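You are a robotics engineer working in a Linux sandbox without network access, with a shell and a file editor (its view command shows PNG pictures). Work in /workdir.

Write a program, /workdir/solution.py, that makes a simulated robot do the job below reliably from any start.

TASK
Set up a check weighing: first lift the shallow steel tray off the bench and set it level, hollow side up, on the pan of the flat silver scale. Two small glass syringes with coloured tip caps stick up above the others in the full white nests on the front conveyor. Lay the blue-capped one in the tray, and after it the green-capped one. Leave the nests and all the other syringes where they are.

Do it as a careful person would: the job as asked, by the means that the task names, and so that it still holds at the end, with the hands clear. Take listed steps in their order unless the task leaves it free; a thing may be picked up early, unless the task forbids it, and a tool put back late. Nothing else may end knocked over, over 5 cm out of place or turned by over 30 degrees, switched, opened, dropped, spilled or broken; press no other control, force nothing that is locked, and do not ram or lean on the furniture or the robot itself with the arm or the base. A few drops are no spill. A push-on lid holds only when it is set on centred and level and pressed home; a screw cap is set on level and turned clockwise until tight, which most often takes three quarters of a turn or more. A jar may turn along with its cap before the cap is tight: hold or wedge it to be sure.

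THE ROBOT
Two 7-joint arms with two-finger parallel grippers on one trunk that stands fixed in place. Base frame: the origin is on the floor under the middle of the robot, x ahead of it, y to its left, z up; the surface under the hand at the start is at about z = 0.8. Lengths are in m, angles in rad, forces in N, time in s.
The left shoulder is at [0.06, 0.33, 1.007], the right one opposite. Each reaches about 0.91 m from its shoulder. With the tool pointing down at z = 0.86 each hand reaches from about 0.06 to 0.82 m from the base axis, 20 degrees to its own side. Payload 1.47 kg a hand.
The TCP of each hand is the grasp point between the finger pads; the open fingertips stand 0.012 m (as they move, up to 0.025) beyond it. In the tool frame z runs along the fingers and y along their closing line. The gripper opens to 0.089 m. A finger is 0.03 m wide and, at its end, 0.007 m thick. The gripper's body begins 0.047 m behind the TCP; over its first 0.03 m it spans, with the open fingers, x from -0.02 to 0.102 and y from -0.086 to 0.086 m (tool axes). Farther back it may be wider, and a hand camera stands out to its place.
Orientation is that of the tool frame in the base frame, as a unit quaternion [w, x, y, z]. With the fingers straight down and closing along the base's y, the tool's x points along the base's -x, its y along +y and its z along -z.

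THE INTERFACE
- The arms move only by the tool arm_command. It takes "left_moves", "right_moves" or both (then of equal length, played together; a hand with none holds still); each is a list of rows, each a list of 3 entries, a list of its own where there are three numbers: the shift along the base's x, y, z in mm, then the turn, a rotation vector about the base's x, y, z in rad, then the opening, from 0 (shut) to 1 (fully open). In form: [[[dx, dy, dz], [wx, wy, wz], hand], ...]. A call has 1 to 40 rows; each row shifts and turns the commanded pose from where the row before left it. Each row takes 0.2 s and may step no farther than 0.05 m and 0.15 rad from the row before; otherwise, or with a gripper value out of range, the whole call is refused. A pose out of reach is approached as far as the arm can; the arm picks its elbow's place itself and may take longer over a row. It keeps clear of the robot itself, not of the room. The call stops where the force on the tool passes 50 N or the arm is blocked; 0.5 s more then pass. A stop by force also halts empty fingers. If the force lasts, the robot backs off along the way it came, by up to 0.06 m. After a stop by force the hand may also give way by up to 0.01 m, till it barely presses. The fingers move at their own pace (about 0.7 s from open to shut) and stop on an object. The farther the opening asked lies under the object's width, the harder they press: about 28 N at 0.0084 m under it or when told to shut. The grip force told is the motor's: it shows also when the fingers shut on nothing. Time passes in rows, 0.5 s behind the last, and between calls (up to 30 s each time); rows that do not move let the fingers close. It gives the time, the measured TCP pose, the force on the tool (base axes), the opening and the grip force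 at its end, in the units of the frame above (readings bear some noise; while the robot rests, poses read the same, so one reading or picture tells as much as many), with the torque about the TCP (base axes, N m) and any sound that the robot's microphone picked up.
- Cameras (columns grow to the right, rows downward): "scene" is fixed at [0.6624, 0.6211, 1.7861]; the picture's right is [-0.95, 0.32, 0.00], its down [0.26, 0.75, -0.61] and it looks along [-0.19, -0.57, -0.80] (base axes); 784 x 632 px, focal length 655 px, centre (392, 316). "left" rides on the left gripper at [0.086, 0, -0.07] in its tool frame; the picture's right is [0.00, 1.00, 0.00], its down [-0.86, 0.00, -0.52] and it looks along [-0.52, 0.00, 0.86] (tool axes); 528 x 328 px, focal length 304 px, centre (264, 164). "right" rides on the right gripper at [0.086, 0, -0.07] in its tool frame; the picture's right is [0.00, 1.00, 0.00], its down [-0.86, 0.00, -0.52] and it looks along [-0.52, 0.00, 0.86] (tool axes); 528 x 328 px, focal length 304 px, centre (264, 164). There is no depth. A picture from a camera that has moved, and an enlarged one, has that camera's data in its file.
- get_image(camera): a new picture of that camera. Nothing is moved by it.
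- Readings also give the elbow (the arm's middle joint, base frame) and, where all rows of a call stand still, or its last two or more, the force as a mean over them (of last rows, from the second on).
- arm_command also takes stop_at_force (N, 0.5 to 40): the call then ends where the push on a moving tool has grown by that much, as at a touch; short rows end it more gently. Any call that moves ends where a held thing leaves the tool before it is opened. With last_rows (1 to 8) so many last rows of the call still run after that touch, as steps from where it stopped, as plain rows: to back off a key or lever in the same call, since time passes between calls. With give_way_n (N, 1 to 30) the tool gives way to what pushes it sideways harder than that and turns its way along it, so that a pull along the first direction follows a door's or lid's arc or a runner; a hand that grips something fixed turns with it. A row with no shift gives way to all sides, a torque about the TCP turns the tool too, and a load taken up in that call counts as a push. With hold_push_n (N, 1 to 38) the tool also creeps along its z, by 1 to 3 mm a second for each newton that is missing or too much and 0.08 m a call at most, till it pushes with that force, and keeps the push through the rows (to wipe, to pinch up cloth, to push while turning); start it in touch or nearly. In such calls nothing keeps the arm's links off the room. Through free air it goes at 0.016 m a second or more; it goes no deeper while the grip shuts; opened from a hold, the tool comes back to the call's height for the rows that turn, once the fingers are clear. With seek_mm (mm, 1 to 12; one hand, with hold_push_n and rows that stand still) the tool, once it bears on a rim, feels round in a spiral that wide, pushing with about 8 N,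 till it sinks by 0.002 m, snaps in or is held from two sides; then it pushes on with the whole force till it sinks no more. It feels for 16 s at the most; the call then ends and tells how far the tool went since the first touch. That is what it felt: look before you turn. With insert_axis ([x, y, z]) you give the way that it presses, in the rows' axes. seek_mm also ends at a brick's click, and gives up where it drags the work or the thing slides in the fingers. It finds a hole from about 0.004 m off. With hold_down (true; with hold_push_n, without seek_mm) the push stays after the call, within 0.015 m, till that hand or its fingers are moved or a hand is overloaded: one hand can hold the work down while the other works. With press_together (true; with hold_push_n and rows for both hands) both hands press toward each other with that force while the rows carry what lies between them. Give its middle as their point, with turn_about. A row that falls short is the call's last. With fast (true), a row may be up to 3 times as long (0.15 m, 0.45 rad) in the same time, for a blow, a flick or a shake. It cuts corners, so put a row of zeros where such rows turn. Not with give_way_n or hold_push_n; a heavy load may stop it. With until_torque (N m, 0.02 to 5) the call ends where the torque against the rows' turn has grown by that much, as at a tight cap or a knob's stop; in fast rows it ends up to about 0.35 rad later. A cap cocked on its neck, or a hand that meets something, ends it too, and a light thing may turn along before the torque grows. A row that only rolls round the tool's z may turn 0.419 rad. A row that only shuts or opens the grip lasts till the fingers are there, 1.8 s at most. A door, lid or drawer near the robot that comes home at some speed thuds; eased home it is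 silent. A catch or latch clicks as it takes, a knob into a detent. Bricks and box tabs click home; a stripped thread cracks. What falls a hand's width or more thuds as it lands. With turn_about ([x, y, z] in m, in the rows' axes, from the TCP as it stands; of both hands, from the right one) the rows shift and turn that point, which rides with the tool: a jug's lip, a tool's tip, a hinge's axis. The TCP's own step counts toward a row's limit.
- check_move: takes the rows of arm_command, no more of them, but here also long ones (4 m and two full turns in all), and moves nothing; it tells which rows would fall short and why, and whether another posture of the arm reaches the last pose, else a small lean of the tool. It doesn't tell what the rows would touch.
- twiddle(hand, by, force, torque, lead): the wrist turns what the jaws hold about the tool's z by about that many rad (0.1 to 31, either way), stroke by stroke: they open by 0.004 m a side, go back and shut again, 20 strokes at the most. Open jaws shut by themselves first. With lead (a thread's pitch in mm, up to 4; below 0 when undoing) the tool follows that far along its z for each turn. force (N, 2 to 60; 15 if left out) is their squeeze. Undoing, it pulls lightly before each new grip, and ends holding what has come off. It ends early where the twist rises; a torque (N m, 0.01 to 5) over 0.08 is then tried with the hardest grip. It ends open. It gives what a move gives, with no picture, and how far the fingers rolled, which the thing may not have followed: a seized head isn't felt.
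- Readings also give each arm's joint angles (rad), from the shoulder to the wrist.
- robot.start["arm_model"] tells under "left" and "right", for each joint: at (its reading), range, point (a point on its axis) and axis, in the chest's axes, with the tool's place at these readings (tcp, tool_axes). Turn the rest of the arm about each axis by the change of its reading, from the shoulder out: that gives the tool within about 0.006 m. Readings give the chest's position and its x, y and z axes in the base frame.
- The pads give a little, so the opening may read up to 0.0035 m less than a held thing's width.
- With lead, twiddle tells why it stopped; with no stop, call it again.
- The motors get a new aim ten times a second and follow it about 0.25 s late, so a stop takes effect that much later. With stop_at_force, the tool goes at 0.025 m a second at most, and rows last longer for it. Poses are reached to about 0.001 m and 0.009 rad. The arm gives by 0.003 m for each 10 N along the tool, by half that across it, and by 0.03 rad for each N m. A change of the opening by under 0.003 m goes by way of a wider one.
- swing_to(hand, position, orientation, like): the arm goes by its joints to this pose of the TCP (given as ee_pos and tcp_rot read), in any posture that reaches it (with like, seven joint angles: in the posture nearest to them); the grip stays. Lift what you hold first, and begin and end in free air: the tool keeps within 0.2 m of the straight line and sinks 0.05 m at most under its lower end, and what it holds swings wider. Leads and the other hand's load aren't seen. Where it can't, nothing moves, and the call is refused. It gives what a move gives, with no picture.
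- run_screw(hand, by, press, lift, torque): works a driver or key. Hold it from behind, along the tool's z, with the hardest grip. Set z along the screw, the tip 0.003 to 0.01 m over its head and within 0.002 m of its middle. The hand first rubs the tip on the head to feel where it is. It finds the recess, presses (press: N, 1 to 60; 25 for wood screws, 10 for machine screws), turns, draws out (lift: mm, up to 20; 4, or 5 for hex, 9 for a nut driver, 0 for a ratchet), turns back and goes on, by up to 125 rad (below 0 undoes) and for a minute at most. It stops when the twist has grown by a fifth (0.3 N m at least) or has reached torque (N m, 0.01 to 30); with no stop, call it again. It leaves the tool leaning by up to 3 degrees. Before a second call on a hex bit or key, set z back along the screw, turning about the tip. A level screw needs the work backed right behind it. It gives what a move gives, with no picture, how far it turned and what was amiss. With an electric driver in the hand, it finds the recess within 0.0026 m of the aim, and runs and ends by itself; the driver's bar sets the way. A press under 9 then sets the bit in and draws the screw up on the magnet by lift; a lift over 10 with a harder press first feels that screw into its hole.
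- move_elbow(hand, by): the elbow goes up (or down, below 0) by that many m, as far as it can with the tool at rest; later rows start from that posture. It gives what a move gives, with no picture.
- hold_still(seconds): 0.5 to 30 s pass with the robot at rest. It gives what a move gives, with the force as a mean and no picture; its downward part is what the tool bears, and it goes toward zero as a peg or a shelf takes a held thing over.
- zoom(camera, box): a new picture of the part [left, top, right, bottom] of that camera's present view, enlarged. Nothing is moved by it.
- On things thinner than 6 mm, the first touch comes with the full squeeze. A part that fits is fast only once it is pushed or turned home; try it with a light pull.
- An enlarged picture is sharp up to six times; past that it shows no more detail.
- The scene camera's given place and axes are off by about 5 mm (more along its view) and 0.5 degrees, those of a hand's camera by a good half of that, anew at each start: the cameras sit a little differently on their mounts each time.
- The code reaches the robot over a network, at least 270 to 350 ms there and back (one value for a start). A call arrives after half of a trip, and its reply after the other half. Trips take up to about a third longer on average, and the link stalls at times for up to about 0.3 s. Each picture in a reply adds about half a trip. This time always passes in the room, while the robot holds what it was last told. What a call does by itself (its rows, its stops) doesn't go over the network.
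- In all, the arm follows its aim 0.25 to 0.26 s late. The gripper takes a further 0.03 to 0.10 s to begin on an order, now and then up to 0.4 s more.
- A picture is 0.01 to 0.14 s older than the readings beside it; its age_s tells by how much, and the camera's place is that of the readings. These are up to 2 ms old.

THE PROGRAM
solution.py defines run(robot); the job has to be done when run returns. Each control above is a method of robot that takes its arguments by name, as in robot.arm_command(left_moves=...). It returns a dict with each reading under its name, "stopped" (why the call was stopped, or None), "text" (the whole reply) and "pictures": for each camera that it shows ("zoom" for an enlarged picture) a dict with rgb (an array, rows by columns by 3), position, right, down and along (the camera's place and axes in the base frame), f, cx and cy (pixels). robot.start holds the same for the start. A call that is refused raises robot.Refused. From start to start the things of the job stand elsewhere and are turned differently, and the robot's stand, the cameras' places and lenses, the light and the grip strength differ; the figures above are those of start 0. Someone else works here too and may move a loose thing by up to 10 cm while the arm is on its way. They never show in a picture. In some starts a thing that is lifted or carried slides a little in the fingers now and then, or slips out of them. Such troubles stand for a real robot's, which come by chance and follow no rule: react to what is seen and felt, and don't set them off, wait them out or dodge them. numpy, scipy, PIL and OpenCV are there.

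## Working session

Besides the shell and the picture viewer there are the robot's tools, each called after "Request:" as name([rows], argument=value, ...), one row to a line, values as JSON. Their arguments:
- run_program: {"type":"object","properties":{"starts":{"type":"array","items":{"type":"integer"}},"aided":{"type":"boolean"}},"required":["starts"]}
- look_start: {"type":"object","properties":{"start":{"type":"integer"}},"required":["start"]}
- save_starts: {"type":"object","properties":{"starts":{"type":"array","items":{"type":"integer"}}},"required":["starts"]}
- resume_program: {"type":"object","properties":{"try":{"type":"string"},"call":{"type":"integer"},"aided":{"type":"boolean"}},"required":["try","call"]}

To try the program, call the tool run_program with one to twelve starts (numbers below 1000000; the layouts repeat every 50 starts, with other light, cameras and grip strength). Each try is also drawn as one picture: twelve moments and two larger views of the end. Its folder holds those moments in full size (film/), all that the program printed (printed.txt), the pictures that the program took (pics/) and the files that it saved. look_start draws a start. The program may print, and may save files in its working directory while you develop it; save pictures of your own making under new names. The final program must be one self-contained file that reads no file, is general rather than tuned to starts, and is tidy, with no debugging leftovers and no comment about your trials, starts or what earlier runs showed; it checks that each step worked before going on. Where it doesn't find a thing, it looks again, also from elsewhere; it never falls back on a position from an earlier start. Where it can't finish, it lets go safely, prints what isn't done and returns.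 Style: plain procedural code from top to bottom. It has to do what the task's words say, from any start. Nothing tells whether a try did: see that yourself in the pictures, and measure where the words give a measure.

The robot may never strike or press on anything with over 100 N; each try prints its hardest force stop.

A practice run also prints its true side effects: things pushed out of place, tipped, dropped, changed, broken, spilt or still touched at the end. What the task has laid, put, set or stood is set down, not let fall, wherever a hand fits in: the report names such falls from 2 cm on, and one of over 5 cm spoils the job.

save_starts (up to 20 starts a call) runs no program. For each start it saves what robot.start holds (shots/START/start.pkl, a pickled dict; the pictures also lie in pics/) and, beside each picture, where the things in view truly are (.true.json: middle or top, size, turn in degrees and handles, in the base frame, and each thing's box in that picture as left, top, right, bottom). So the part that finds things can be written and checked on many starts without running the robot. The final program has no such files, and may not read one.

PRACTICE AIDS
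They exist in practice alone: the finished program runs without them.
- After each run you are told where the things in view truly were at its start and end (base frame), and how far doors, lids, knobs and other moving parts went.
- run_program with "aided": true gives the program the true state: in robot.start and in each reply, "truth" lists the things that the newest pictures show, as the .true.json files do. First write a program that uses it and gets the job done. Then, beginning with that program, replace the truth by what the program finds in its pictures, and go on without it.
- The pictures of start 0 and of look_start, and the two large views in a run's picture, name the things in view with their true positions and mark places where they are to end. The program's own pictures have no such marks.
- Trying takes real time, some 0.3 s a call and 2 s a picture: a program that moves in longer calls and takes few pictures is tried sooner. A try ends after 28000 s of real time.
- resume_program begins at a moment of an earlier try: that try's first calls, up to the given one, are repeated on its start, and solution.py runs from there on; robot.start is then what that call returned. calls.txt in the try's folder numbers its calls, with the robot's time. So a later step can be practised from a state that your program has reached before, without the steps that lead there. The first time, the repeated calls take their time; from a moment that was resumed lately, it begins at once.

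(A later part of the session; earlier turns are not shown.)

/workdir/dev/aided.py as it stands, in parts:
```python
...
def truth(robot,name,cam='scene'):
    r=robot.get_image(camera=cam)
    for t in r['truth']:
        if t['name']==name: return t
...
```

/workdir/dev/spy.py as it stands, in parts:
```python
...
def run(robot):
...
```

Request:
run_program(starts=[3,4,9,11,14,15,21,28,32,34], aided=true)

```text
start 3: the program ran to its end; ended at 119 s after 95 calls; force stops 0; side effects: none; picture: runs/007_start3/film.png
truly, at the start (base frame, m): steel tray middle [0.402, 0.132, 0.809], turned 98.0 degrees; check scale pan top [0.378, -0.15, 0.818], turned -90.0 degrees; blue capped syringe middle [0.741, -0.209, 0.948], turned -90.0 degrees; green capped syringe middle [0.741, 0.134, 0.948], turned -90.0 degrees; front left syringe nest middle [0.826, 0.075, 0.906], turned -90.0 degrees; front right syringe nest middle [0.826, -0.235, 0.906], turned -90.0 degrees; check scale middle [0.36, -0.15, 0.809], turned -90.0 degrees; red pot lid middle [0.565, -0.23, 0.879], turned -90.0 degrees; check scale tare button middle [0.274, -0.205, 0.819], slid to -0.0 (shut 0.0, open 0.002); reject pot middle [0.565, -0.23, 0.841], turned -90.0 degrees; green pot lid middle [0.575, -0.33, 0.879], turned -90.0 degrees; quality sample pot middle [0.575, -0.33, 0.841], turned -90.0 degrees; grey capped syringe middle [0.575, 0.195, 0.837], turned -90.0 degrees; syringe middle [0.733, -0.158, 0.884], turned -90.0 degrees; syringe middle [0.733, -0.192, 0.884], turned -90.0 degrees; blue sample rack middle [0.575, 0.22, 0.817], turned -90.0 degrees
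truly, at the end (base frame, m): steel tray middle [0.376, -0.15, 0.827], turned 90.0 degrees; check scale pan top [0.378, -0.15, 0.818], turned -90.0 degrees; blue capped syringe middle [0.361, -0.179, 0.828], turned -178.0 degrees; green capped syringe middle [0.392, -0.121, 0.828], turned -2.0 degrees; front left syringe nest middle [0.826, 0.074, 0.906], turned -90.0 degrees; front right syringe nest middle [0.826, -0.235, 0.906], turned -90.0 degrees; green pot lid middle [0.575, -0.33, 0.879], turned -90.0 degrees; red emergency stop button middle [0.407, -0.695, 0.907], slid to 0.0 (shut 0.0, open 0.007); row lifter switch middle [0.312, -0.695, 0.888], turned to 45.0 degrees (shut -45.0, open 45.0); quality sample pot middle [0.575, -0.33, 0.841], turned -90.0 degrees; red pot lid middle [0.565, -0.23, 0.879], turned -90.0 degrees; grey capped syringe middle [0.575, 0.195, 0.837], turned -90.0 degrees; blue sample rack middle [0.575, 0.22, 0.817], turned -90.0 degrees; reject pot middle [0.565, -0.23, 0.841], turned -90.0 degrees; check scale tare button middle [0.274, -0.205, 0.819], slid to -0.0 (shut 0.0, open 0.002); blue reset button middle [0.405, -0.785, 0.885], slid to -0.0 (shut 0.0, open 0.004)
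truly, parts that move: check scale tare button slides from 0 (shut) to 2 (open) mm: -0 at the start, -0 to -0 on the way, -0 at the end; red emergency stop button slides from 0 (shut) to 7 (open) mm: 0 at the start, 0 to 0 on the way, 0 at the end; row lifter switch turns from -45 (shut) to 45 (open) degrees: 45 at the start, 45 to 45 on the way, 45 at the end; blue reset button slides from 0 (shut) to 4 (open) mm: -0 at the start, -0 to -0 on the way, -0 at the end; nest stops switch turns from -45 (shut) to 45 (open) degrees: -45 at the start, -45 to -45 on the way, -45 at the end

start 4: the program ran to its end; ended at 172 s after 127 calls; force stops 0; side effects: none; picture: runs/007_start4/film.png
truly, at the start (base frame, m): steel tray middle [0.39, 0.232, 0.809], turned -61.0 degrees; check scale pan top [0.378, -0.15, 0.818], turned -90.0 degrees; blue capped syringe middle [0.741, -0.209, 0.948], turned -90.0 degrees; green capped syringe middle [0.741, 0.134, 0.948], turned -90.0 degrees; front left syringe nest middle [0.826, 0.075, 0.906], turned -90.0 degrees; front right syringe nest middle [0.826, -0.235, 0.906], turned -90.0 degrees; check scale middle [0.36, -0.15, 0.809], turned -90.0 degrees; check scale tare button middle [0.274, -0.205, 0.819], slid to -0.0 (shut 0.0, open 0.002); red pot lid middle [0.565, -0.23, 0.879], turned -90.0 degrees; reject pot middle [0.565, -0.23, 0.841], turned -90.0 degrees; green pot lid middle [0.575, -0.33, 0.879], turned -90.0 degrees; quality sample pot middle [0.575, -0.33, 0.841], turned -90.0 degrees; grey capped syringe middle [0.575, 0.195, 0.837], turned -90.0 degrees; syringe middle [0.733, -0.158, 0.884], turned -90.0 degrees; syringe middle [0.733, -0.192, 0.884], turned -90.0 degrees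; syringe middle [0.733, -0.226, 0.884], turned -90.0 degrees
truly, at the end (base frame, m): steel tray middle [0.38, -0.15, 0.827], turned -90.0 degrees; check scale pan top [0.378, -0.15, 0.818], turned -90.0 degrees; blue capped syringe middle [0.367, -0.179, 0.828], turned -179.0 degrees; green capped syringe middle [0.391, -0.121, 0.828], turned -3.0 degrees; front left syringe nest middle [0.826, 0.074, 0.906], turned -90.0 degrees; front right syringe nest middle [0.826, -0.235, 0.906], turned -90.0 degrees; green pot lid middle [0.575, -0.33, 0.879], turned -90.0 degrees; red emergency stop button middle [0.407, -0.695, 0.907], slid to 0.0 (shut 0.0, open 0.007); row lifter switch middle [0.312, -0.695, 0.888], turned to 45.0 degrees (shut -45.0, open 45.0); quality sample pot middle [0.575, -0.33, 0.841], turned -90.0 degrees; red pot lid middle [0.565, -0.23, 0.879], turned -90.0 degrees; grey capped syringe middle [0.575, 0.195, 0.837], turned -90.0 degrees; blue sample rack middle [0.575, 0.22, 0.817], turned -90.0 degrees; reject pot middle [0.565, -0.23, 0.841], turned -90.0 degrees; check scale tare button middle [0.274, -0.205, 0.819], slid to -0.0 (shut 0.0, open 0.002); blue reset button middle [0.405, -0.785, 0.885], slid to -0.0 (shut 0.0, open 0.004)
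truly, parts that move: check scale tare button slides from 0 (shut) to 2 (open) mm: -0 at the start, -0 to -0 on the way, -0 at the end; red emergency stop button slides from 0 (shut) to 7 (open) mm: 0 at the start, 0 to 0 on the way, 0 at the end; row lifter switch turns from -45 (shut) to 45 (open) degrees: 45 at the start, 45 to 45 on the way, 45 at the end; blue reset button slides from 0 (shut) to 4 (open) mm: -0 at the start, -0 to -0 on the way, -0 at the end; nest stops switch turns from -45 (shut) to 45 (open) degrees: -45 at the start, -45 to -45 on the way, -45 at the end
SLIP / SLIP

start 9: the program ran to its end; ended at 132 s after 95 calls; force stops 0; side effects: none; picture: runs/007_start9/film.png
truly, at the start (base frame, m): steel tray middle [0.318, 0.063, 0.809], turned 77.0 degrees; check scale pan top [0.378, -0.2, 0.818], turned -90.0 degrees; blue capped syringe middle [0.741, -0.259, 0.948], turned -90.0 degrees; green capped syringe middle [0.741, 0.084, 0.948], turned -90.0 degrees; front left syringe nest middle [0.826, 0.024, 0.906], turned -90.0 degrees; front right syringe nest middle [0.826, -0.285, 0.906], turned -90.0 degrees; check scale middle [0.36, -0.2, 0.809], turned -90.0 degrees; check scale tare button middle [0.274, -0.255, 0.819], slid to -0.0 (shut 0.0, open 0.002); red pot lid middle [0.565, -0.28, 0.879], turned -90.0 degrees; grey capped syringe middle [0.575, 0.145, 0.837], turned -90.0 degrees; blue sample rack middle [0.575, 0.17, 0.817], turned -90.0 degrees; reject pot middle [0.565, -0.28, 0.841], turned -90.0 degrees; green pot lid middle [0.575, -0.38, 0.879], turned -90.0 degrees; quality sample pot middle [0.575, -0.38, 0.841], turned -90.0 degrees; syringe middle [0.733, 0.067, 0.884], turned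 -90.0 degrees; syringe middle [0.743, 0.085, 0.884], turned -90.0 degrees
truly, at the end (base frame, m): steel tray middle [0.378, -0.2, 0.827], turned 90.0 degrees; check scale pan top [0.378, -0.2, 0.818], turned -90.0 degrees; blue capped syringe middle [0.369, -0.229, 0.828], turned 179.0 degrees; green capped syringe middle [0.391, -0.172, 0.828], turned -2.0 degrees; front left syringe nest middle [0.826, 0.024, 0.906], turned -90.0 degrees; front right syringe nest middle [0.826, -0.285, 0.906], turned -90.0 degrees; green pot lid middle [0.575, -0.38, 0.879], turned -90.0 degrees; red pot lid middle [0.565, -0.28, 0.879], turned -90.0 degrees; quality sample pot middle [0.575, -0.38, 0.841], turned -90.0 degrees; green start button middle [0.53, 0.568, 0.86], slid to -0.0 (shut 0.0, open 0.004); red emergency stop button middle [0.407, -0.745, 0.907], slid to 0.0 (shut 0.0, open 0.007); reject pot middle [0.565, -0.28, 0.841], turned -90.0 degrees; check scale tare button middle [0.274, -0.255, 0.819], slid to -0.0 (shut 0.0, open 0.002); row lifter switch middle [0.312, -0.745, 0.888], turned to 45.0 degrees (shut -45.0, open 45.0); leak tester lid middle [0.576, 0.64, 0.914], turned to -0.0 degrees (shut 0.0, open 105.0); grey capped syringe middle [0.575, 0.145, 0.837], turned -90.0 degrees
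truly, parts that move: check scale tare button slides from 0 (shut) to 2 (open) mm: -0 at the start, -0 to -0 on the way, -0 at the end; red emergency stop button slides from 0 (shut) to 7 (open) mm: 0 at the start, 0 to 0 on the way, 0 at the end; row lifter switch turns from -45 (shut) to 45 (open) degrees: 45 at the start, 45 to 45 on the way, 45 at the end; green start button slides from 0 (shut) to 4 (open) mm: -0 at the start, -0 to -0 on the way, -0 at the end; leak tester lid turns from 0 (shut) to 105 (open) degrees: -0 at the start, -0 to -0 on the way, -0 at the end

start 11: the program ran to its end; ended at 122 s after 95 calls; force stops 0; side effects: none; picture: runs/007_start11/film.png
truly, at the start (base frame, m): steel tray middle [0.387, 0.169, 0.809], turned 77.0 degrees; check scale pan top [0.428, -0.2, 0.818], turned -90.0 degrees; blue capped syringe middle [0.791, -0.259, 0.948], turned -90.0 degrees; green capped syringe middle [0.791, 0.084, 0.948], turned -90.0 degrees; front left syringe nest middle [0.876, 0.024, 0.906], turned -90.0 degrees; front right syringe nest middle [0.876, -0.285, 0.906], turned -90.0 degrees; check scale middle [0.41, -0.2, 0.809], turned -90.0 degrees; check scale tare button middle [0.324, -0.255, 0.819], slid to -0.0 (shut 0.0, open 0.002); red pot lid middle [0.615, -0.28, 0.879], turned -90.0 degrees; grey capped syringe middle [0.625, 0.145, 0.837], turned -90.0 degrees; blue sample rack middle [0.625, 0.17, 0.817], turned -90.0 degrees; reject pot middle [0.615, -0.28, 0.841], turned -90.0 degrees; green pot lid middle [0.625, -0.38, 0.879], turned -90.0 degrees; quality sample pot middle [0.625, -0.38, 0.841], turned -90.0 degrees
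truly, at the end (base frame, m): steel tray middle [0.43, -0.2, 0.827], turned 90.0 degrees; check scale pan top [0.428, -0.2, 0.818], turned -90.0 degrees; blue capped syringe middle [0.414, -0.228, 0.828], turned -179.0 degrees; green capped syringe middle [0.444, -0.173, 0.828], turned -2.0 degrees; front left syringe nest middle [0.876, 0.024, 0.906], turned -90.0 degrees; front right syringe nest middle [0.876, -0.285, 0.906], turned -90.0 degrees; green pot lid middle [0.625, -0.38, 0.879], turned -90.0 degrees; red pot lid middle [0.615, -0.28, 0.879], turned -90.0 degrees; check scale tare button middle [0.324, -0.255, 0.819], slid to -0.0 (shut 0.0, open 0.002); red emergency stop button middle [0.457, -0.745, 0.907], slid to 0.0 (shut 0.0, open 0.007); quality sample pot middle [0.625, -0.38, 0.841], turned -90.0 degrees; row lifter switch middle [0.362, -0.745, 0.888], turned to 45.0 degrees (shut -45.0, open 45.0); green start button middle [0.58, 0.568, 0.86], slid to -0.0 (shut 0.0, open 0.004); reject pot middle [0.615, -0.28, 0.841], turned -90.0 degrees; check scale middle [0.41, -0.2, 0.809], turned -90.0 degrees; pre-inked stamp middle [0.485, 0.62, 0.833], turned -84.0 degrees
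truly, parts that move: check scale tare button slides from 0 (shut) to 2 (open) mm: -0 at the start, -0 to -0 on the way, -0 at the end; row lifter switch turns from -45 (shut) to 45 (open) degrees: 45 at the start, 45 to 45 on the way, 45 at the end; green start button slides from 0 (shut) to 4 (open) mm: -0 at the start, -0 to -0 on the way, -0 at the end; leak tester lid turns from 0 (shut) to 105 (open) degrees: -0 at the start, -0 to -0 on the way, -0 at the end; red emergency stop button slides from 0 (shut) to 7 (open) mm: 0 at the start, 0 to 0 on the way, 0 at the end

start 14: the program ran to its end; ended at 121 s after 95 calls; force stops 0; side effects: none; picture: runs/007_start14/film.png
truly, at the start (base frame, m): steel tray middle [0.352, 0.039, 0.809], turned 21.0 degrees; check scale pan top [0.428, -0.15, 0.818], turned -90.0 degrees; blue capped syringe middle [0.791, -0.209, 0.948], turned -90.0 degrees; green capped syringe middle [0.791, 0.134, 0.948], turned -90.0 degrees; front left syringe nest middle [0.876, 0.074, 0.906], turned -90.0 degrees; front right syringe nest middle [0.876, -0.235, 0.906], turned -90.0 degrees; check scale tare button middle [0.324, -0.205, 0.819], slid to -0.0 (shut 0.0, open 0.002); check scale middle [0.41, -0.15, 0.809], turned -90.0 degrees; red pot lid middle [0.615, -0.23, 0.879], turned -90.0 degrees; grey capped syringe middle [0.625, 0.195, 0.837], turned -90.0 degrees; reject pot middle [0.615, -0.23, 0.841], turned -90.0 degrees; green pot lid middle [0.625, -0.33, 0.879], turned -90.0 degrees; blue sample rack middle [0.625, 0.22, 0.817], turned -90.0 degrees
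truly, at the end (base frame, m): steel tray middle [0.43, -0.15, 0.827], turned 90.0 degrees; check scale pan top [0.428, -0.15, 0.818], turned -90.0 degrees; blue capped syringe middle [0.411, -0.179, 0.828], turned -177.0 degrees; green capped syringe middle [0.444, -0.123, 0.828], turned -1.0 degrees; front left syringe nest middle [0.876, 0.074, 0.906], turned -90.0 degrees; front right syringe nest middle [0.876, -0.235, 0.906], turned -90.0 degrees; red emergency stop button middle [0.457, -0.695, 0.907], slid to 0.0 (shut 0.0, open 0.007); row lifter switch middle [0.362, -0.695, 0.888], turned to 45.0 degrees (shut -45.0, open 45.0); green pot lid middle [0.625, -0.33, 0.879], turned -90.0 degrees; quality sample pot middle [0.625, -0.33, 0.841], turned -90.0 degrees; red pot lid middle [0.615, -0.23, 0.879], turned -90.0 degrees; grey capped syringe middle [0.625, 0.195, 0.837], turned -90.0 degrees; check scale tare button middle [0.324, -0.205, 0.819], slid to -0.0 (shut 0.0, open 0.002); blue sample rack middle [0.625, 0.22, 0.817], turned -90.0 degrees; nest stops switch middle [0.362, -0.785, 0.888], turned to -45.0 degrees (shut -45.0, open 45.0); blue reset button middle [0.455, -0.785, 0.885], slid to -0.0 (shut 0.0, open 0.004)
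truly, parts that move: check scale tare button slides from 0 (shut) to 2 (open) mm: -0 at the start, -0 to -0 on the way, -0 at the end; red emergency stop button slides from 0 (shut) to 7 (open) mm: 0 at the start, 0 to 0 on the way, 0 at the end; row lifter switch turns from -45 (shut) to 45 (open) degrees: 45 at the start, 45 to 45 on the way, 45 at the end; nest stops switch turns from -45 (shut) to 45 (open) degrees: -45 at the start, -45 to -45 on the way, -45 at the end; blue reset button slides from 0 (shut) to 4 (open) mm: -0 at the start, -0 to -0 on the way, -0 at the end

start 15: the program ran to its end; ended at 133 s after 101 calls; force stops 0; side effects: none; picture: runs/007_start15/film.png
truly, at the start (base frame, m): steel tray middle [0.272, 0.341, 0.809], turned -95.0 degrees; check scale pan top [0.378, -0.15, 0.818], turned -90.0 degrees; blue capped syringe middle [0.741, -0.209, 0.948], turned -90.0 degrees; green capped syringe middle [0.741, 0.134, 0.948], turned -90.0 degrees; front left syringe nest middle [0.826, 0.074, 0.906], turned -90.0 degrees; front right syringe nest middle [0.826, -0.235, 0.906], turned -90.0 degrees; check scale middle [0.36, -0.15, 0.809], turned -90.0 degrees; red pot lid middle [0.565, -0.23, 0.879], turned -90.0 degrees; check scale tare button middle [0.274, -0.205, 0.819], slid to -0.0 (shut 0.0, open 0.002); reject pot middle [0.565, -0.23, 0.841], turned -90.0 degrees; grey capped syringe middle [0.575, 0.195, 0.837], turned -90.0 degrees; green pot lid middle [0.575, -0.33, 0.879], turned -90.0 degrees; blue sample rack middle [0.575, 0.22, 0.817], turned -90.0 degrees; quality sample pot middle [0.575, -0.33, 0.841], turned -90.0 degrees; syringe middle [0.733, -0.158, 0.884], turned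 -90.0 degrees; syringe middle [0.733, -0.192, 0.884], turned -90.0 degrees
truly, at the end (base frame, m): steel tray middle [0.38, -0.151, 0.827], turned -90.0 degrees; check scale pan top [0.378, -0.15, 0.818], turned -90.0 degrees; blue capped syringe middle [0.364, -0.18, 0.828], turned -179.0 degrees; green capped syringe middle [0.399, -0.125, 0.828], turned -3.0 degrees; front left syringe nest middle [0.826, 0.074, 0.906], turned -90.0 degrees; front right syringe nest middle [0.826, -0.235, 0.906], turned -90.0 degrees; green pot lid middle [0.575, -0.33, 0.879], turned -90.0 degrees; red emergency stop button middle [0.407, -0.695, 0.907], slid to 0.0 (shut 0.0, open 0.007); row lifter switch middle [0.312, -0.695, 0.888], turned to 45.0 degrees (shut -45.0, open 45.0); quality sample pot middle [0.575, -0.33, 0.841], turned -90.0 degrees; red pot lid middle [0.565, -0.23, 0.879], turned -90.0 degrees; grey capped syringe middle [0.575, 0.195, 0.837], turned -90.0 degrees; blue sample rack middle [0.575, 0.22, 0.817], turned -90.0 degrees; reject pot middle [0.565, -0.23, 0.841], turned -90.0 degrees; check scale tare button middle [0.274, -0.205, 0.819], slid to -0.0 (shut 0.0, open 0.002); blue reset button middle [0.405, -0.785, 0.885], slid to -0.0 (shut 0.0, open 0.004)
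truly, parts that move: check scale tare button slides from 0 (shut) to 2 (open) mm: -0 at the start, -0 to -0 on the way, -0 at the end; red emergency stop button slides from 0 (shut) to 7 (open) mm: 0 at the start, 0 to 0 on the way, 0 at the end; row lifter switch turns from -45 (shut) to 45 (open) degrees: 45 at the start, 45 to 45 on the way, 45 at the end; blue reset button slides from 0 (shut) to 4 (open) mm: -0 at the start, -0 to -0 on the way, -0 at the end; green start button slides from 0 (shut) to 4 (open) mm: -0 at the start, -0 to -0 on the way, -0 at the end; top left drawer slides from 0 (shut) to 360 (open) mm: 0 at the start, 0 to 0 on the way, 0 at the end
MOVED

start 21: the program ran to its end; ended at 122 s after 95 calls; force stops 0; side effects: none; picture: runs/007_start21/film.png
truly, at the start (base frame, m): steel tray middle [0.53, 0.06, 0.809], turned 3.0 degrees; check scale pan top [0.428, -0.15, 0.818], turned -90.0 degrees; blue capped syringe middle [0.791, -0.209, 0.948], turned -90.0 degrees; green capped syringe middle [0.791, 0.134, 0.948], turned -90.0 degrees; front left syringe nest middle [0.876, 0.074, 0.906], turned -90.0 degrees; front right syringe nest middle [0.876, -0.235, 0.906], turned -90.0 degrees; check scale tare button middle [0.324, -0.205, 0.819], slid to -0.0 (shut 0.0, open 0.002); check scale middle [0.41, -0.15, 0.809], turned -90.0 degrees; red pot lid middle [0.615, -0.23, 0.879], turned -90.0 degrees; reject pot middle [0.615, -0.23, 0.841], turned -90.0 degrees; green pot lid middle [0.625, -0.33, 0.879], turned -90.0 degrees; quality sample pot middle [0.625, -0.33, 0.841], turned -90.0 degrees; grey capped syringe middle [0.625, 0.195, 0.837], turned -90.0 degrees
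truly, at the end (base frame, m): steel tray middle [0.429, -0.15, 0.827], turned 89.0 degrees; check scale pan top [0.428, -0.15, 0.818], turned -90.0 degrees; blue capped syringe middle [0.416, -0.178, 0.828], turned -179.0 degrees; green capped syringe middle [0.446, -0.122, 0.828], turned -1.0 degrees; front left syringe nest middle [0.876, 0.074, 0.906], turned -90.0 degrees; front right syringe nest middle [0.876, -0.235, 0.906], turned -90.0 degrees; red emergency stop button middle [0.457, -0.695, 0.907], slid to 0.0 (shut 0.0, open 0.007); row lifter switch middle [0.362, -0.695, 0.888], turned to 45.0 degrees (shut -45.0, open 45.0); green pot lid middle [0.625, -0.33, 0.879], turned -90.0 degrees; quality sample pot middle [0.625, -0.33, 0.841], turned -90.0 degrees; red pot lid middle [0.615, -0.23, 0.879], turned -90.0 degrees; grey capped syringe middle [0.625, 0.195, 0.837], turned -90.0 degrees; check scale tare button middle [0.324, -0.205, 0.819], slid to -0.0 (shut 0.0, open 0.002); blue sample rack middle [0.625, 0.22, 0.817], turned -90.0 degrees; nest stops switch middle [0.362, -0.785, 0.888], turned to -45.0 degrees (shut -45.0, open 45.0); blue reset button middle [0.455, -0.785, 0.885], slid to -0.0 (shut 0.0, open 0.004)
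truly, parts that move: check scale tare button slides from 0 (shut) to 2 (open) mm: -0 at the start, -0 to -0 on the way, -0 at the end; red emergency stop button slides from 0 (shut) to 7 (open) mm: 0 at the start, 0 to 0 on the way, 0 at the end; row lifter switch turns from -45 (shut) to 45 (open) degrees: 45 at the start, 45 to 45 on the way, 45 at the end; nest stops switch turns from -45 (shut) to 45 (open) degrees: -45 at the start, -45 to -45 on the way, -45 at the end; blue reset button slides from 0 (shut) to 4 (open) mm: -0 at the start, -0 to -0 on the way, -0 at the end

start 28: the program ran to its end; ended at 176 s after 133 calls; force stops 0; side effects: none; picture: runs/007_start28/film.png
truly, at the start (base frame, m): steel tray middle [0.477, 0.237, 0.809], turned -31.0 degrees; check scale pan top [0.428, -0.1, 0.818], turned -90.0 degrees; blue capped syringe middle [0.791, -0.159, 0.948], turned -90.0 degrees; green capped syringe middle [0.791, 0.184, 0.948], turned -90.0 degrees; front left syringe nest middle [0.876, 0.124, 0.906], turned -90.0 degrees; front right syringe nest middle [0.876, -0.185, 0.906], turned -90.0 degrees; check scale tare button middle [0.324, -0.155, 0.819], slid to -0.0 (shut 0.0, open 0.002); check scale middle [0.41, -0.1, 0.809], turned -90.0 degrees; red pot lid middle [0.615, -0.18, 0.879], turned -90.0 degrees; grey capped syringe middle [0.625, 0.245, 0.837], turned -90.0 degrees; blue sample rack middle [0.625, 0.27, 0.817], turned -90.0 degrees; green pot lid middle [0.625, -0.28, 0.879], turned -90.0 degrees; reject pot middle [0.615, -0.18, 0.841], turned -90.0 degrees; quality sample pot middle [0.625, -0.28, 0.841], turned -90.0 degrees
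truly, at the end (base frame, m): steel tray middle [0.429, -0.098, 0.827], turned -90.0 degrees; check scale pan top [0.428, -0.1, 0.818], turned -90.0 degrees; blue capped syringe middle [0.418, -0.127, 0.828], turned -178.0 degrees; green capped syringe middle [0.443, -0.072, 0.828], turned -1.0 degrees; front left syringe nest middle [0.876, 0.124, 0.906], turned -90.0 degrees; front right syringe nest middle [0.876, -0.185, 0.906], turned -90.0 degrees; red emergency stop button middle [0.457, -0.645, 0.907], slid to 0.0 (shut 0.0, open 0.007); row lifter switch middle [0.362, -0.645, 0.888], turned to 45.0 degrees (shut -45.0, open 45.0); green pot lid middle [0.625, -0.28, 0.879], turned -90.0 degrees; nest stops switch middle [0.362, -0.735, 0.888], turned to -45.0 degrees (shut -45.0, open 45.0); blue reset button middle [0.455, -0.735, 0.885], slid to -0.0 (shut 0.0, open 0.004); grey capped syringe middle [0.625, 0.245, 0.837], turned -90.0 degrees; blue sample rack middle [0.625, 0.27, 0.817], turned -90.0 degrees; quality sample pot middle [0.625, -0.28, 0.841], turned -90.0 degrees; red pot lid middle [0.615, -0.18, 0.879], turned -90.0 degrees; check scale tare button middle [0.324, -0.155, 0.819], slid to -0.0 (shut 0.0, open 0.002)
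truly, parts that move: check scale tare button slides from 0 (shut) to 2 (open) mm: -0 at the start, -0 to -0 on the way, -0 at the end; red emergency stop button slides from 0 (shut) to 7 (open) mm: 0 at the start, 0 to 0 on the way, 0 at the end; row lifter switch turns from -45 (shut) to 45 (open) degrees: 45 at the start, 45 to 45 on the way, 45 at the end; nest stops switch turns from -45 (shut) to 45 (open) degrees: -45 at the start, -45 to -45 on the way, -45 at the end; blue reset button slides from 0 (shut) to 4 (open) mm: -0 at the start, -0 to -0 on the way, -0 at the end
MOVED / SLIP / SLIP

start 32: the program ran to its end; ended at 123 s after 95 calls; force stops 0; side effects: none; picture: runs/007_start32/film.png
truly, at the start (base frame, m): steel tray middle [0.522, 0.014, 0.809], turned 95.0 degrees; check scale pan top [0.428, -0.2, 0.818], turned -90.0 degrees; blue capped syringe middle [0.791, -0.259, 0.948], turned -90.0 degrees; green capped syringe middle [0.791, 0.084, 0.948], turned -90.0 degrees; front left syringe nest middle [0.876, 0.025, 0.906], turned -90.0 degrees; front right syringe nest middle [0.876, -0.285, 0.906], turned -90.0 degrees; check scale tare button middle [0.324, -0.255, 0.819], slid to -0.0 (shut 0.0, open 0.002); check scale middle [0.41, -0.2, 0.809], turned -90.0 degrees; grey capped syringe middle [0.625, 0.145, 0.837], turned -90.0 degrees; red pot lid middle [0.615, -0.28, 0.879], turned -90.0 degrees; blue sample rack middle [0.625, 0.17, 0.817], turned -90.0 degrees; reject pot middle [0.615, -0.28, 0.841], turned -90.0 degrees; green pot lid middle [0.625, -0.38, 0.879], turned -90.0 degrees
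truly, at the end (base frame, m): steel tray middle [0.427, -0.2, 0.827], turned 90.0 degrees; check scale pan top [0.428, -0.2, 0.818], turned -90.0 degrees; blue capped syringe middle [0.413, -0.229, 0.828], turned -179.0 degrees; green capped syringe middle [0.448, -0.173, 0.828], turned -3.0 degrees; front left syringe nest middle [0.876, 0.024, 0.906], turned -90.0 degrees; front right syringe nest middle [0.876, -0.285, 0.906], turned -90.0 degrees; green pot lid middle [0.625, -0.38, 0.879], turned -90.0 degrees; red pot lid middle [0.615, -0.28, 0.879], turned -90.0 degrees; check scale tare button middle [0.324, -0.255, 0.819], slid to -0.0 (shut 0.0, open 0.002); red emergency stop button middle [0.457, -0.745, 0.907], slid to 0.0 (shut 0.0, open 0.007); quality sample pot middle [0.625, -0.38, 0.841], turned -90.0 degrees; row lifter switch middle [0.362, -0.745, 0.888], turned to 45.0 degrees (shut -45.0, open 45.0); green start button middle [0.58, 0.568, 0.86], slid to -0.0 (shut 0.0, open 0.004); reject pot middle [0.615, -0.28, 0.841], turned -90.0 degrees; check scale middle [0.41, -0.2, 0.809], turned -90.0 degrees; pre-inked stamp middle [0.485, 0.62, 0.833], turned -84.0 degrees
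truly, parts that move: check scale tare button slides from 0 (shut) to 2 (open) mm: -0 at the start, -0 to -0 on the way, -0 at the end; green start button slides from 0 (shut) to 4 (open) mm: -0 at the start, -0 to -0 on the way, -0 at the end; leak tester lid turns from 0 (shut) to 105 (open) degrees: -0 at the start, -0 to -0 on the way, -0 at the end; red emergency stop button slides from 0 (shut) to 7 (open) mm: 0 at the start, 0 to 0 on the way, 0 at the end; row lifter switch turns from -45 (shut) to 45 (open) degrees: 45 at the start, 45 to 45 on the way, 45 at the end

start 34: the program ran to its end; ended at 122 s after 95 calls; force stops 0; side effects: none; picture: runs/007_start34/film.png
truly, at the start (base frame, m): steel tray middle [0.292, 0.021, 0.809], turned 132.0 degrees; check scale pan top [0.378, -0.2, 0.818], turned -90.0 degrees; blue capped syringe middle [0.741, -0.259, 0.948], turned -90.0 degrees; green capped syringe middle [0.741, 0.084, 0.948], turned -90.0 degrees; front left syringe nest middle [0.826, 0.024, 0.906], turned -90.0 degrees; front right syringe nest middle [0.826, -0.285, 0.906], turned -90.0 degrees; check scale tare button middle [0.274, -0.255, 0.819], slid to -0.0 (shut 0.0, open 0.002); check scale middle [0.36, -0.2, 0.809], turned -90.0 degrees; grey capped syringe middle [0.575, 0.145, 0.837], turned -90.0 degrees; red pot lid middle [0.565, -0.28, 0.879], turned -90.0 degrees; blue sample rack middle [0.575, 0.17, 0.817], turned -90.0 degrees; green pot lid middle [0.575, -0.38, 0.879], turned -90.0 degrees; reject pot middle [0.565, -0.28, 0.841], turned -90.0 degrees; quality sample pot middle [0.575, -0.38, 0.841], turned -90.0 degrees; syringe middle [0.733, 0.102, 0.884], turned -90.0 degrees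; syringe middle [0.733, 0.067, 0.884], turned -90.0 degrees
truly, at the end (base frame, m): steel tray middle [0.378, -0.2, 0.827], turned 90.0 degrees; check scale pan top [0.378, -0.2, 0.818], turned -90.0 degrees; blue capped syringe middle [0.363, -0.23, 0.828], turned -179.0 degrees; green capped syringe middle [0.394, -0.172, 0.828], turned -2.0 degrees; front left syringe nest middle [0.826, 0.024, 0.906], turned -90.0 degrees; front right syringe nest middle [0.826, -0.285, 0.906], turned -90.0 degrees; green pot lid middle [0.575, -0.38, 0.879], turned -90.0 degrees; red pot lid middle [0.565, -0.28, 0.879], turned -90.0 degrees; quality sample pot middle [0.575, -0.38, 0.841], turned -90.0 degrees; red emergency stop button middle [0.407, -0.745, 0.907], slid to 0.0 (shut 0.0, open 0.007); reject pot middle [0.565, -0.28, 0.841], turned -90.0 degrees; check scale tare button middle [0.274, -0.255, 0.819], slid to -0.0 (shut 0.0, open 0.002); row lifter switch middle [0.312, -0.745, 0.888], turned to 45.0 degrees (shut -45.0, open 45.0); grey capped syringe middle [0.575, 0.145, 0.837], turned -90.0 degrees; blue sample rack middle [0.575, 0.17, 0.817], turned -90.0 degrees; check scale middle [0.36, -0.2, 0.809], turned -90.0 degrees
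truly, parts that move: check scale tare button slides from 0 (shut) to 2 (open) mm: -0 at the start, -0 to -0 on the way, -0 at the end; red emergency stop button slides from 0 (shut) to 7 (open) mm: 0 at the start, 0 to 0 on the way, 0 at the end; row lifter switch turns from -45 (shut) to 45 (open) degrees: 45 at the start, 45 to 45 on the way, 45 at the end
```

```bash
cd /workdir; for s in 4 28 15; do echo == $s; awk '/above:39/{c++} c<3' runs/007_start$s/log.txt | grep -v -E "zoom|hold_|^\[" | sed -E 's/ \| blue.*//; s/ \| green.*//; s/q \[[^]]*\] el [0-9.]+//; s/get_image//; s/arm_c//; s/\(left hand\)//' | cut -c1-120 | tail -n +6 | head -$([ $s = 15 ] && echo 10 || echo 40); done
```

```text
== 4
  #6  left  steel [0.39, 0.232, 0.809] -61.0 0
  #7 12.6s  l  [0.4361, 0.2573, 0.9698] F [-0.3, -0.6, -0.2] w 0.0351 0.0 
  #8  left  steel [0.39, 0.232, 0.809] -61.0 0
  #9 14.7s  l  [0.436, 0.2584, 0.8596] F [0.6, 0.0, 0.3] w 0.0351 0.1 
  #10  left  steel [0.39, 0.232, 0.809] -61.0 0
  #11 17.4s  l  [0.436, 0.2576, 0.8302] F [0.1, 0.9, 0.5] w 0.0351 0.0 
  #12  left  steel [0.39, 0.232, 0.809] -61.0 0
  #13 19.4s  l  [0.4361, 0.2576, 0.8303] F [-0.6, 0.0, -0.5] w 0.0027 25.7 
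  #15  left  steel [0.389, 0.231, 0.809] -61.0 0
  #16 23.6s  l  [0.4358, 0.2579, 0.8705] F [0.2, 0.6, 0.1] w 0.0 21.6 
  #18  left  steel [0.39, 0.232, 0.809] -61.0 0
  #19 27.3s  l  [0.4358, 0.2578, 0.87] F [-0.8, 0.5, 0.1] w 0.0 21.6  stopped in row 1 : the held thing left the tool; t
SLIP
  #20  left  steel [0.39, 0.232, 0.809] -61.0 0
  #21 29.6s  l  [0.4352, 0.2583, 0.9895] F [0.0, 0.2, -0.1] w 0.0362 0.1 
  #22  left  steel [0.39, 0.232, 0.809] -61.0 0
  #23 31.3s  l  [0.436, 0.2582, 0.97] F [-0.6, -0.3, -0.2] w 0.0362 0.1 
  #24  left  steel [0.39, 0.232, 0.809] -61.0 0
  #25 33.3s  l  [0.4357, 0.2569, 0.8596] F [-0.1, -0.5, -0.3] w 0.0362 0.0 
  #26  left  steel [0.39, 0.232, 0.809] -61.0 0
  #27 36.0s  l  [0.4359, 0.2575, 0.8299] F [0.3, -1.4, 0.1] w 0.0362 0.1 
  #28  left  steel [0.39, 0.232, 0.809] -61.0 0
  #29 38.1s  l  [0.436, 0.2576, 0.8299] F [-0.7, -0.5, 0.5] w 0.0028 25.5 
  #31  left  steel [0.389, 0.232, 0.809] -61.0 0
  #32 42.4s  l  [0.436, 0.2574, 0.8699] F [-0.4, 0.0, -1.6] w 0.0028 25.6 
  #34  left  steel [0.389, 0.232, 0.848] -61.0 1
  #35 48.8s  l  [0.4322, 0.0088, 0.8706] F [-0.7, -0.4, 0.0] w 0.0001 22.5  stopped in row 15 : the held thing left the 
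SLIP
  #36  left  steel [0.383, 0.079, 0.809] -72.0 0
  #37 51.1s  l  [0.4333, 0.0098, 0.9916] F [0.4, 0.1, -0.7] w 0.0358 0.0 
  #38  left  steel [0.383, 0.079, 0.809] -72.0 0
  #39 53.1s  l  [0.4337, 0.0964, 0.97] F [0.2, -0.8, -0.1] w 0.0358 0.1 
  #40  left  steel [0.383, 0.079, 0.809] -72.0 0
  #41 55.3s  l  [0.4362, 0.0974, 0.8592] F [-0.4, -0.9, 1.1] w 0.0358 0.0 
  #42  left  steel [0.383, 0.079, 0.809] -72.0 0
  #43 57.9s  l  [0.4343, 0.0962, 0.8299] F [-0.2, -0.7, -0.2] w 0.0358 0.1 
  #44  left  steel [0.383, 0.079, 0.809] -72.0 0
  #45 60.1s  l  [0.4344, 0.0962, 0.8301] F [-0.5, 0.6, 3.3] w 0.0029 25.0 
  #47  left  steel [0.384, 0.079, 0.809] -72.0 0
  #48 64.2s  l  [0.4345, 0.0972, 0.87] F [-0.8, 0.7, -1.5] w 0.0029 25.6 
== 28
  #6  left  steel [0.477, 0.237, 0.809] -31.0 0
  #7 12.9s  l  [0.5056, 0.283, 0.9703] F [0.9, -0.2, 0.0] w 0.0353 0.0 
  #8  left  steel [0.477, 0.237, 0.809] -31.0 0
  #9 15.0s  l  [0.5045, 0.2832, 0.8608] F [0.5, -0.2, -0.4] w 0.0353 0.1 
  #10  left  steel [0.459, 0.318, 0.809] -31.0 0
MOVED
  #11 17.0s  l  [0.5052, 0.2827, 0.9704] F [0.3, 0.8, 0.1] w 0.0353 0.0 
  #12  left  steel [0.455, 0.331, 0.809] -30.0 0
  #13 19.8s  l  [0.4838, 0.3774, 0.9703] F [-0.4, 0.1, 0.0] w 0.0353 0.0 
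  #14  left  steel [0.455, 0.331, 0.809] -30.0 0
  #15 21.9s  l  [0.4826, 0.3775, 0.8614] F [1.3, 1.3, 0.0] w 0.0353 0.0 
  #16  left  steel [0.455, 0.331, 0.809] -30.0 0
  #17 24.8s  l  [0.483, 0.3762, 0.8308] F [0.4, 0.1, 0.0] w 0.0353 0.1 
  #18  left  steel [0.455, 0.331, 0.809] -30.0 0
  #19 27.0s  l  [0.483, 0.3762, 0.8309] F [-0.1, 0.3, -0.4] w 0.0027 25.4 
  #21  left  steel [0.456, 0.33, 0.809] -30.0 0
  #22 31.3s  l  [0.4828, 0.3774, 0.8707] F [-0.5, -0.1, -0.5] w 0.0027 25.5 
  #24  left  steel [0.456, 0.332, 0.848] -30.0 1
  #25 37.4s  l  [0.4831, 0.1162, 0.8703] F [-0.1, -1.0, -0.2] w 0.0 20.8  stopped in row 15 : the held thing left the to
SLIP
  #26  left  steel [0.44, 0.174, 0.809] -52.0 0
  #27 39.7s  l  [0.4829, 0.1177, 0.9904] F [-0.7, -0.3, -0.6] w 0.036 0.2 
  #28  left  steel [0.44, 0.174, 0.809] -52.0 0
  #29 41.8s  l  [0.4819, 0.209, 0.9703] F [0.0, 0.1, 0.6] w 0.036 0.2 
  #30  left  steel [0.44, 0.174, 0.809] -52.0 0
  #31 44.0s  l  [0.4823, 0.2098, 0.86] F [-0.3, -0.5, -0.5] w 0.036 0.0 
  #32  left  steel [0.44, 0.174, 0.809] -52.0 0
  #33 47.4s  l  [0.4815, 0.2096, 0.8301] F [-0.8, 0.5, 0.2] w 0.036 0.1 
  #34  left  steel [0.44, 0.174, 0.809] -52.0 0
  #35 49.4s  l  [0.4816, 0.2095, 0.8303] F [-0.9, -0.9, 0.1] w 0.003 25.3 
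  #37  left  steel [0.441, 0.174, 0.809] -51.0 0
  #38 53.5s  l  [0.4819, 0.2094, 0.87] F [-0.2, 0.4, -1.7] w 0.003 26.0 
  #40  left  steel [0.442, 0.174, 0.848] -51.0 1
  #41 58.4s  l  [0.48, 0.072, 0.8708] F [-0.1, -0.6, -0.6] w 0.0 22.8  stopped in row 9 : the held thing left the tool; 
SLIP
  #42  left  steel [0.437, 0.128, 0.809] -58.0 0
  #43 60.6s  l  [0.4814, 0.0741, 0.9902] F [-0.1, -0.2, 0.0] w 0.0359 0.0 
  #44  left  steel [0.437, 0.128, 0.809] -58.0 0
  #45 62.7s  l  [0.4835, 0.1584, 0.9701] F [-0.1, -0.3, 0.3] w 0.0359 0.0 
  #46  left  steel [0.437, 0.128, 0.809] -58.0 0
== 15
  #6  left  steel [0.272, 0.341, 0.809] -95.0 0
  #7 10.5s  l  [0.2193, 0.3441, 0.9698] F [0.0, -0.5, 0.4] w 0.0355 0.0 
  #8  left  steel [0.272, 0.341, 0.809] -95.0 0
  #9 12.5s  l  [0.2187, 0.344, 0.8605] F [-0.4, -0.2, -0.1] w 0.0355 0.0 
  #10  left  steel [0.297, 0.411, 0.809] -95.0 0
MOVED
  #11 14.5s  l  [0.2181, 0.3447, 0.9706] F [0.0, 0.7, -0.6] w 0.0355 0.1 
  #12  left  steel [0.297, 0.411, 0.809] -95.0 0
  #13 16.2s  l  [0.2435, 0.4159, 0.9702] F [-0.3, 1.2, 0.0] w 0.0355 0.1 
  #14  left  steel [0.297, 0.411, 0.809] -95.0 0
```

```bash
cd /workdir; cat > dev/data.py <<'E'
import pickle,glob,json,cv2,numpy as np
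def load(run):
    L=pickle.load(open(run+'/log.pkl','rb'))
    for e in L: e['pic']['rgb']=cv2.imdecode(e['pic']['rgb'],1); e['run']=run.split('/')[-1]
    return L
def runs(pat='00[67]*'): return sorted(glob.glob('/workdir/runs/'+pat))
def start(s):
    d=pickle.load(open(f'/workdir/shots/{s}/start.pkl','rb')); T={}
    for c in ['scene','left','right']:
        for t in json.load(open(f'/workdir/shots/{s}/pics/000_{c}.true.json'))['things']: T.setdefault(t['name'],t)
    return d,T
def mont(ims,cols,out):
    h=max(i.shape[0] for i in ims); w=max(i.shape[1] for i in ims); o=[]
    for i in ims:
        z=np.zeros((h,w,3),np.uint8); z[:i.shape[0],:i.shape[1]]=i; o.append(z)
    while len(o)%cols: o.append(o[0]*0)
    cv2.imwrite(out,np.vstack([np.hstack(o[i:i+cols]) for i in range(0,len(o),cols)])[:,:,::-1])
def proj(c,p):
    d=np.asarray(p)-c['position']; z=d@c['along']
    return np.stack([c['cx']-.5+c['f']*(d@c['right'])/z,c['cy']-.5+c['f']*(d@c['down'])/z],-1)
E
cd dev; python3 - <<'E'
from data import *
ims=[]
def rect(e,name,z,L,W):
    t=e['truth'][name]; a=np.radians(t['yaw']); u=np.array([np.cos(a),np.sin(a),0]); v=np.array([-u[1],u[0],0])
    gx,gy=np.meshgrid(np.arange(-L,L,0.0007),np.arange(-W,W,0.0007))
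    P=np.array(t['centre'])+[0,0,z]+gx[...,None]*u+gy[...,None]*v
    m=proj(e['pic'],P).astype(np.float32)
    return cv2.remap(e['pic']['rgb'],m[...,0],m[...,1],cv2.INTER_CUBIC)
for r in runs()[2::2]:
    L=[e for e in load(r) if not e['zoom']]
    l=[e for e in L if e['cam']=='left']
    a=[e for e in l if e['truth'].get('steel tray',{}).get('centre',[0,0,0])[2]==0.827 and e['read']['left_grip_width']>0.08][0]
    for e in (L[0],l[0],l[1],l[3],a): ims.append(rect(e,'steel tray',0.009,0.108,0.078))
mont(ims,5,'/tmp/a.png')
E
```

```text
(no output)
```

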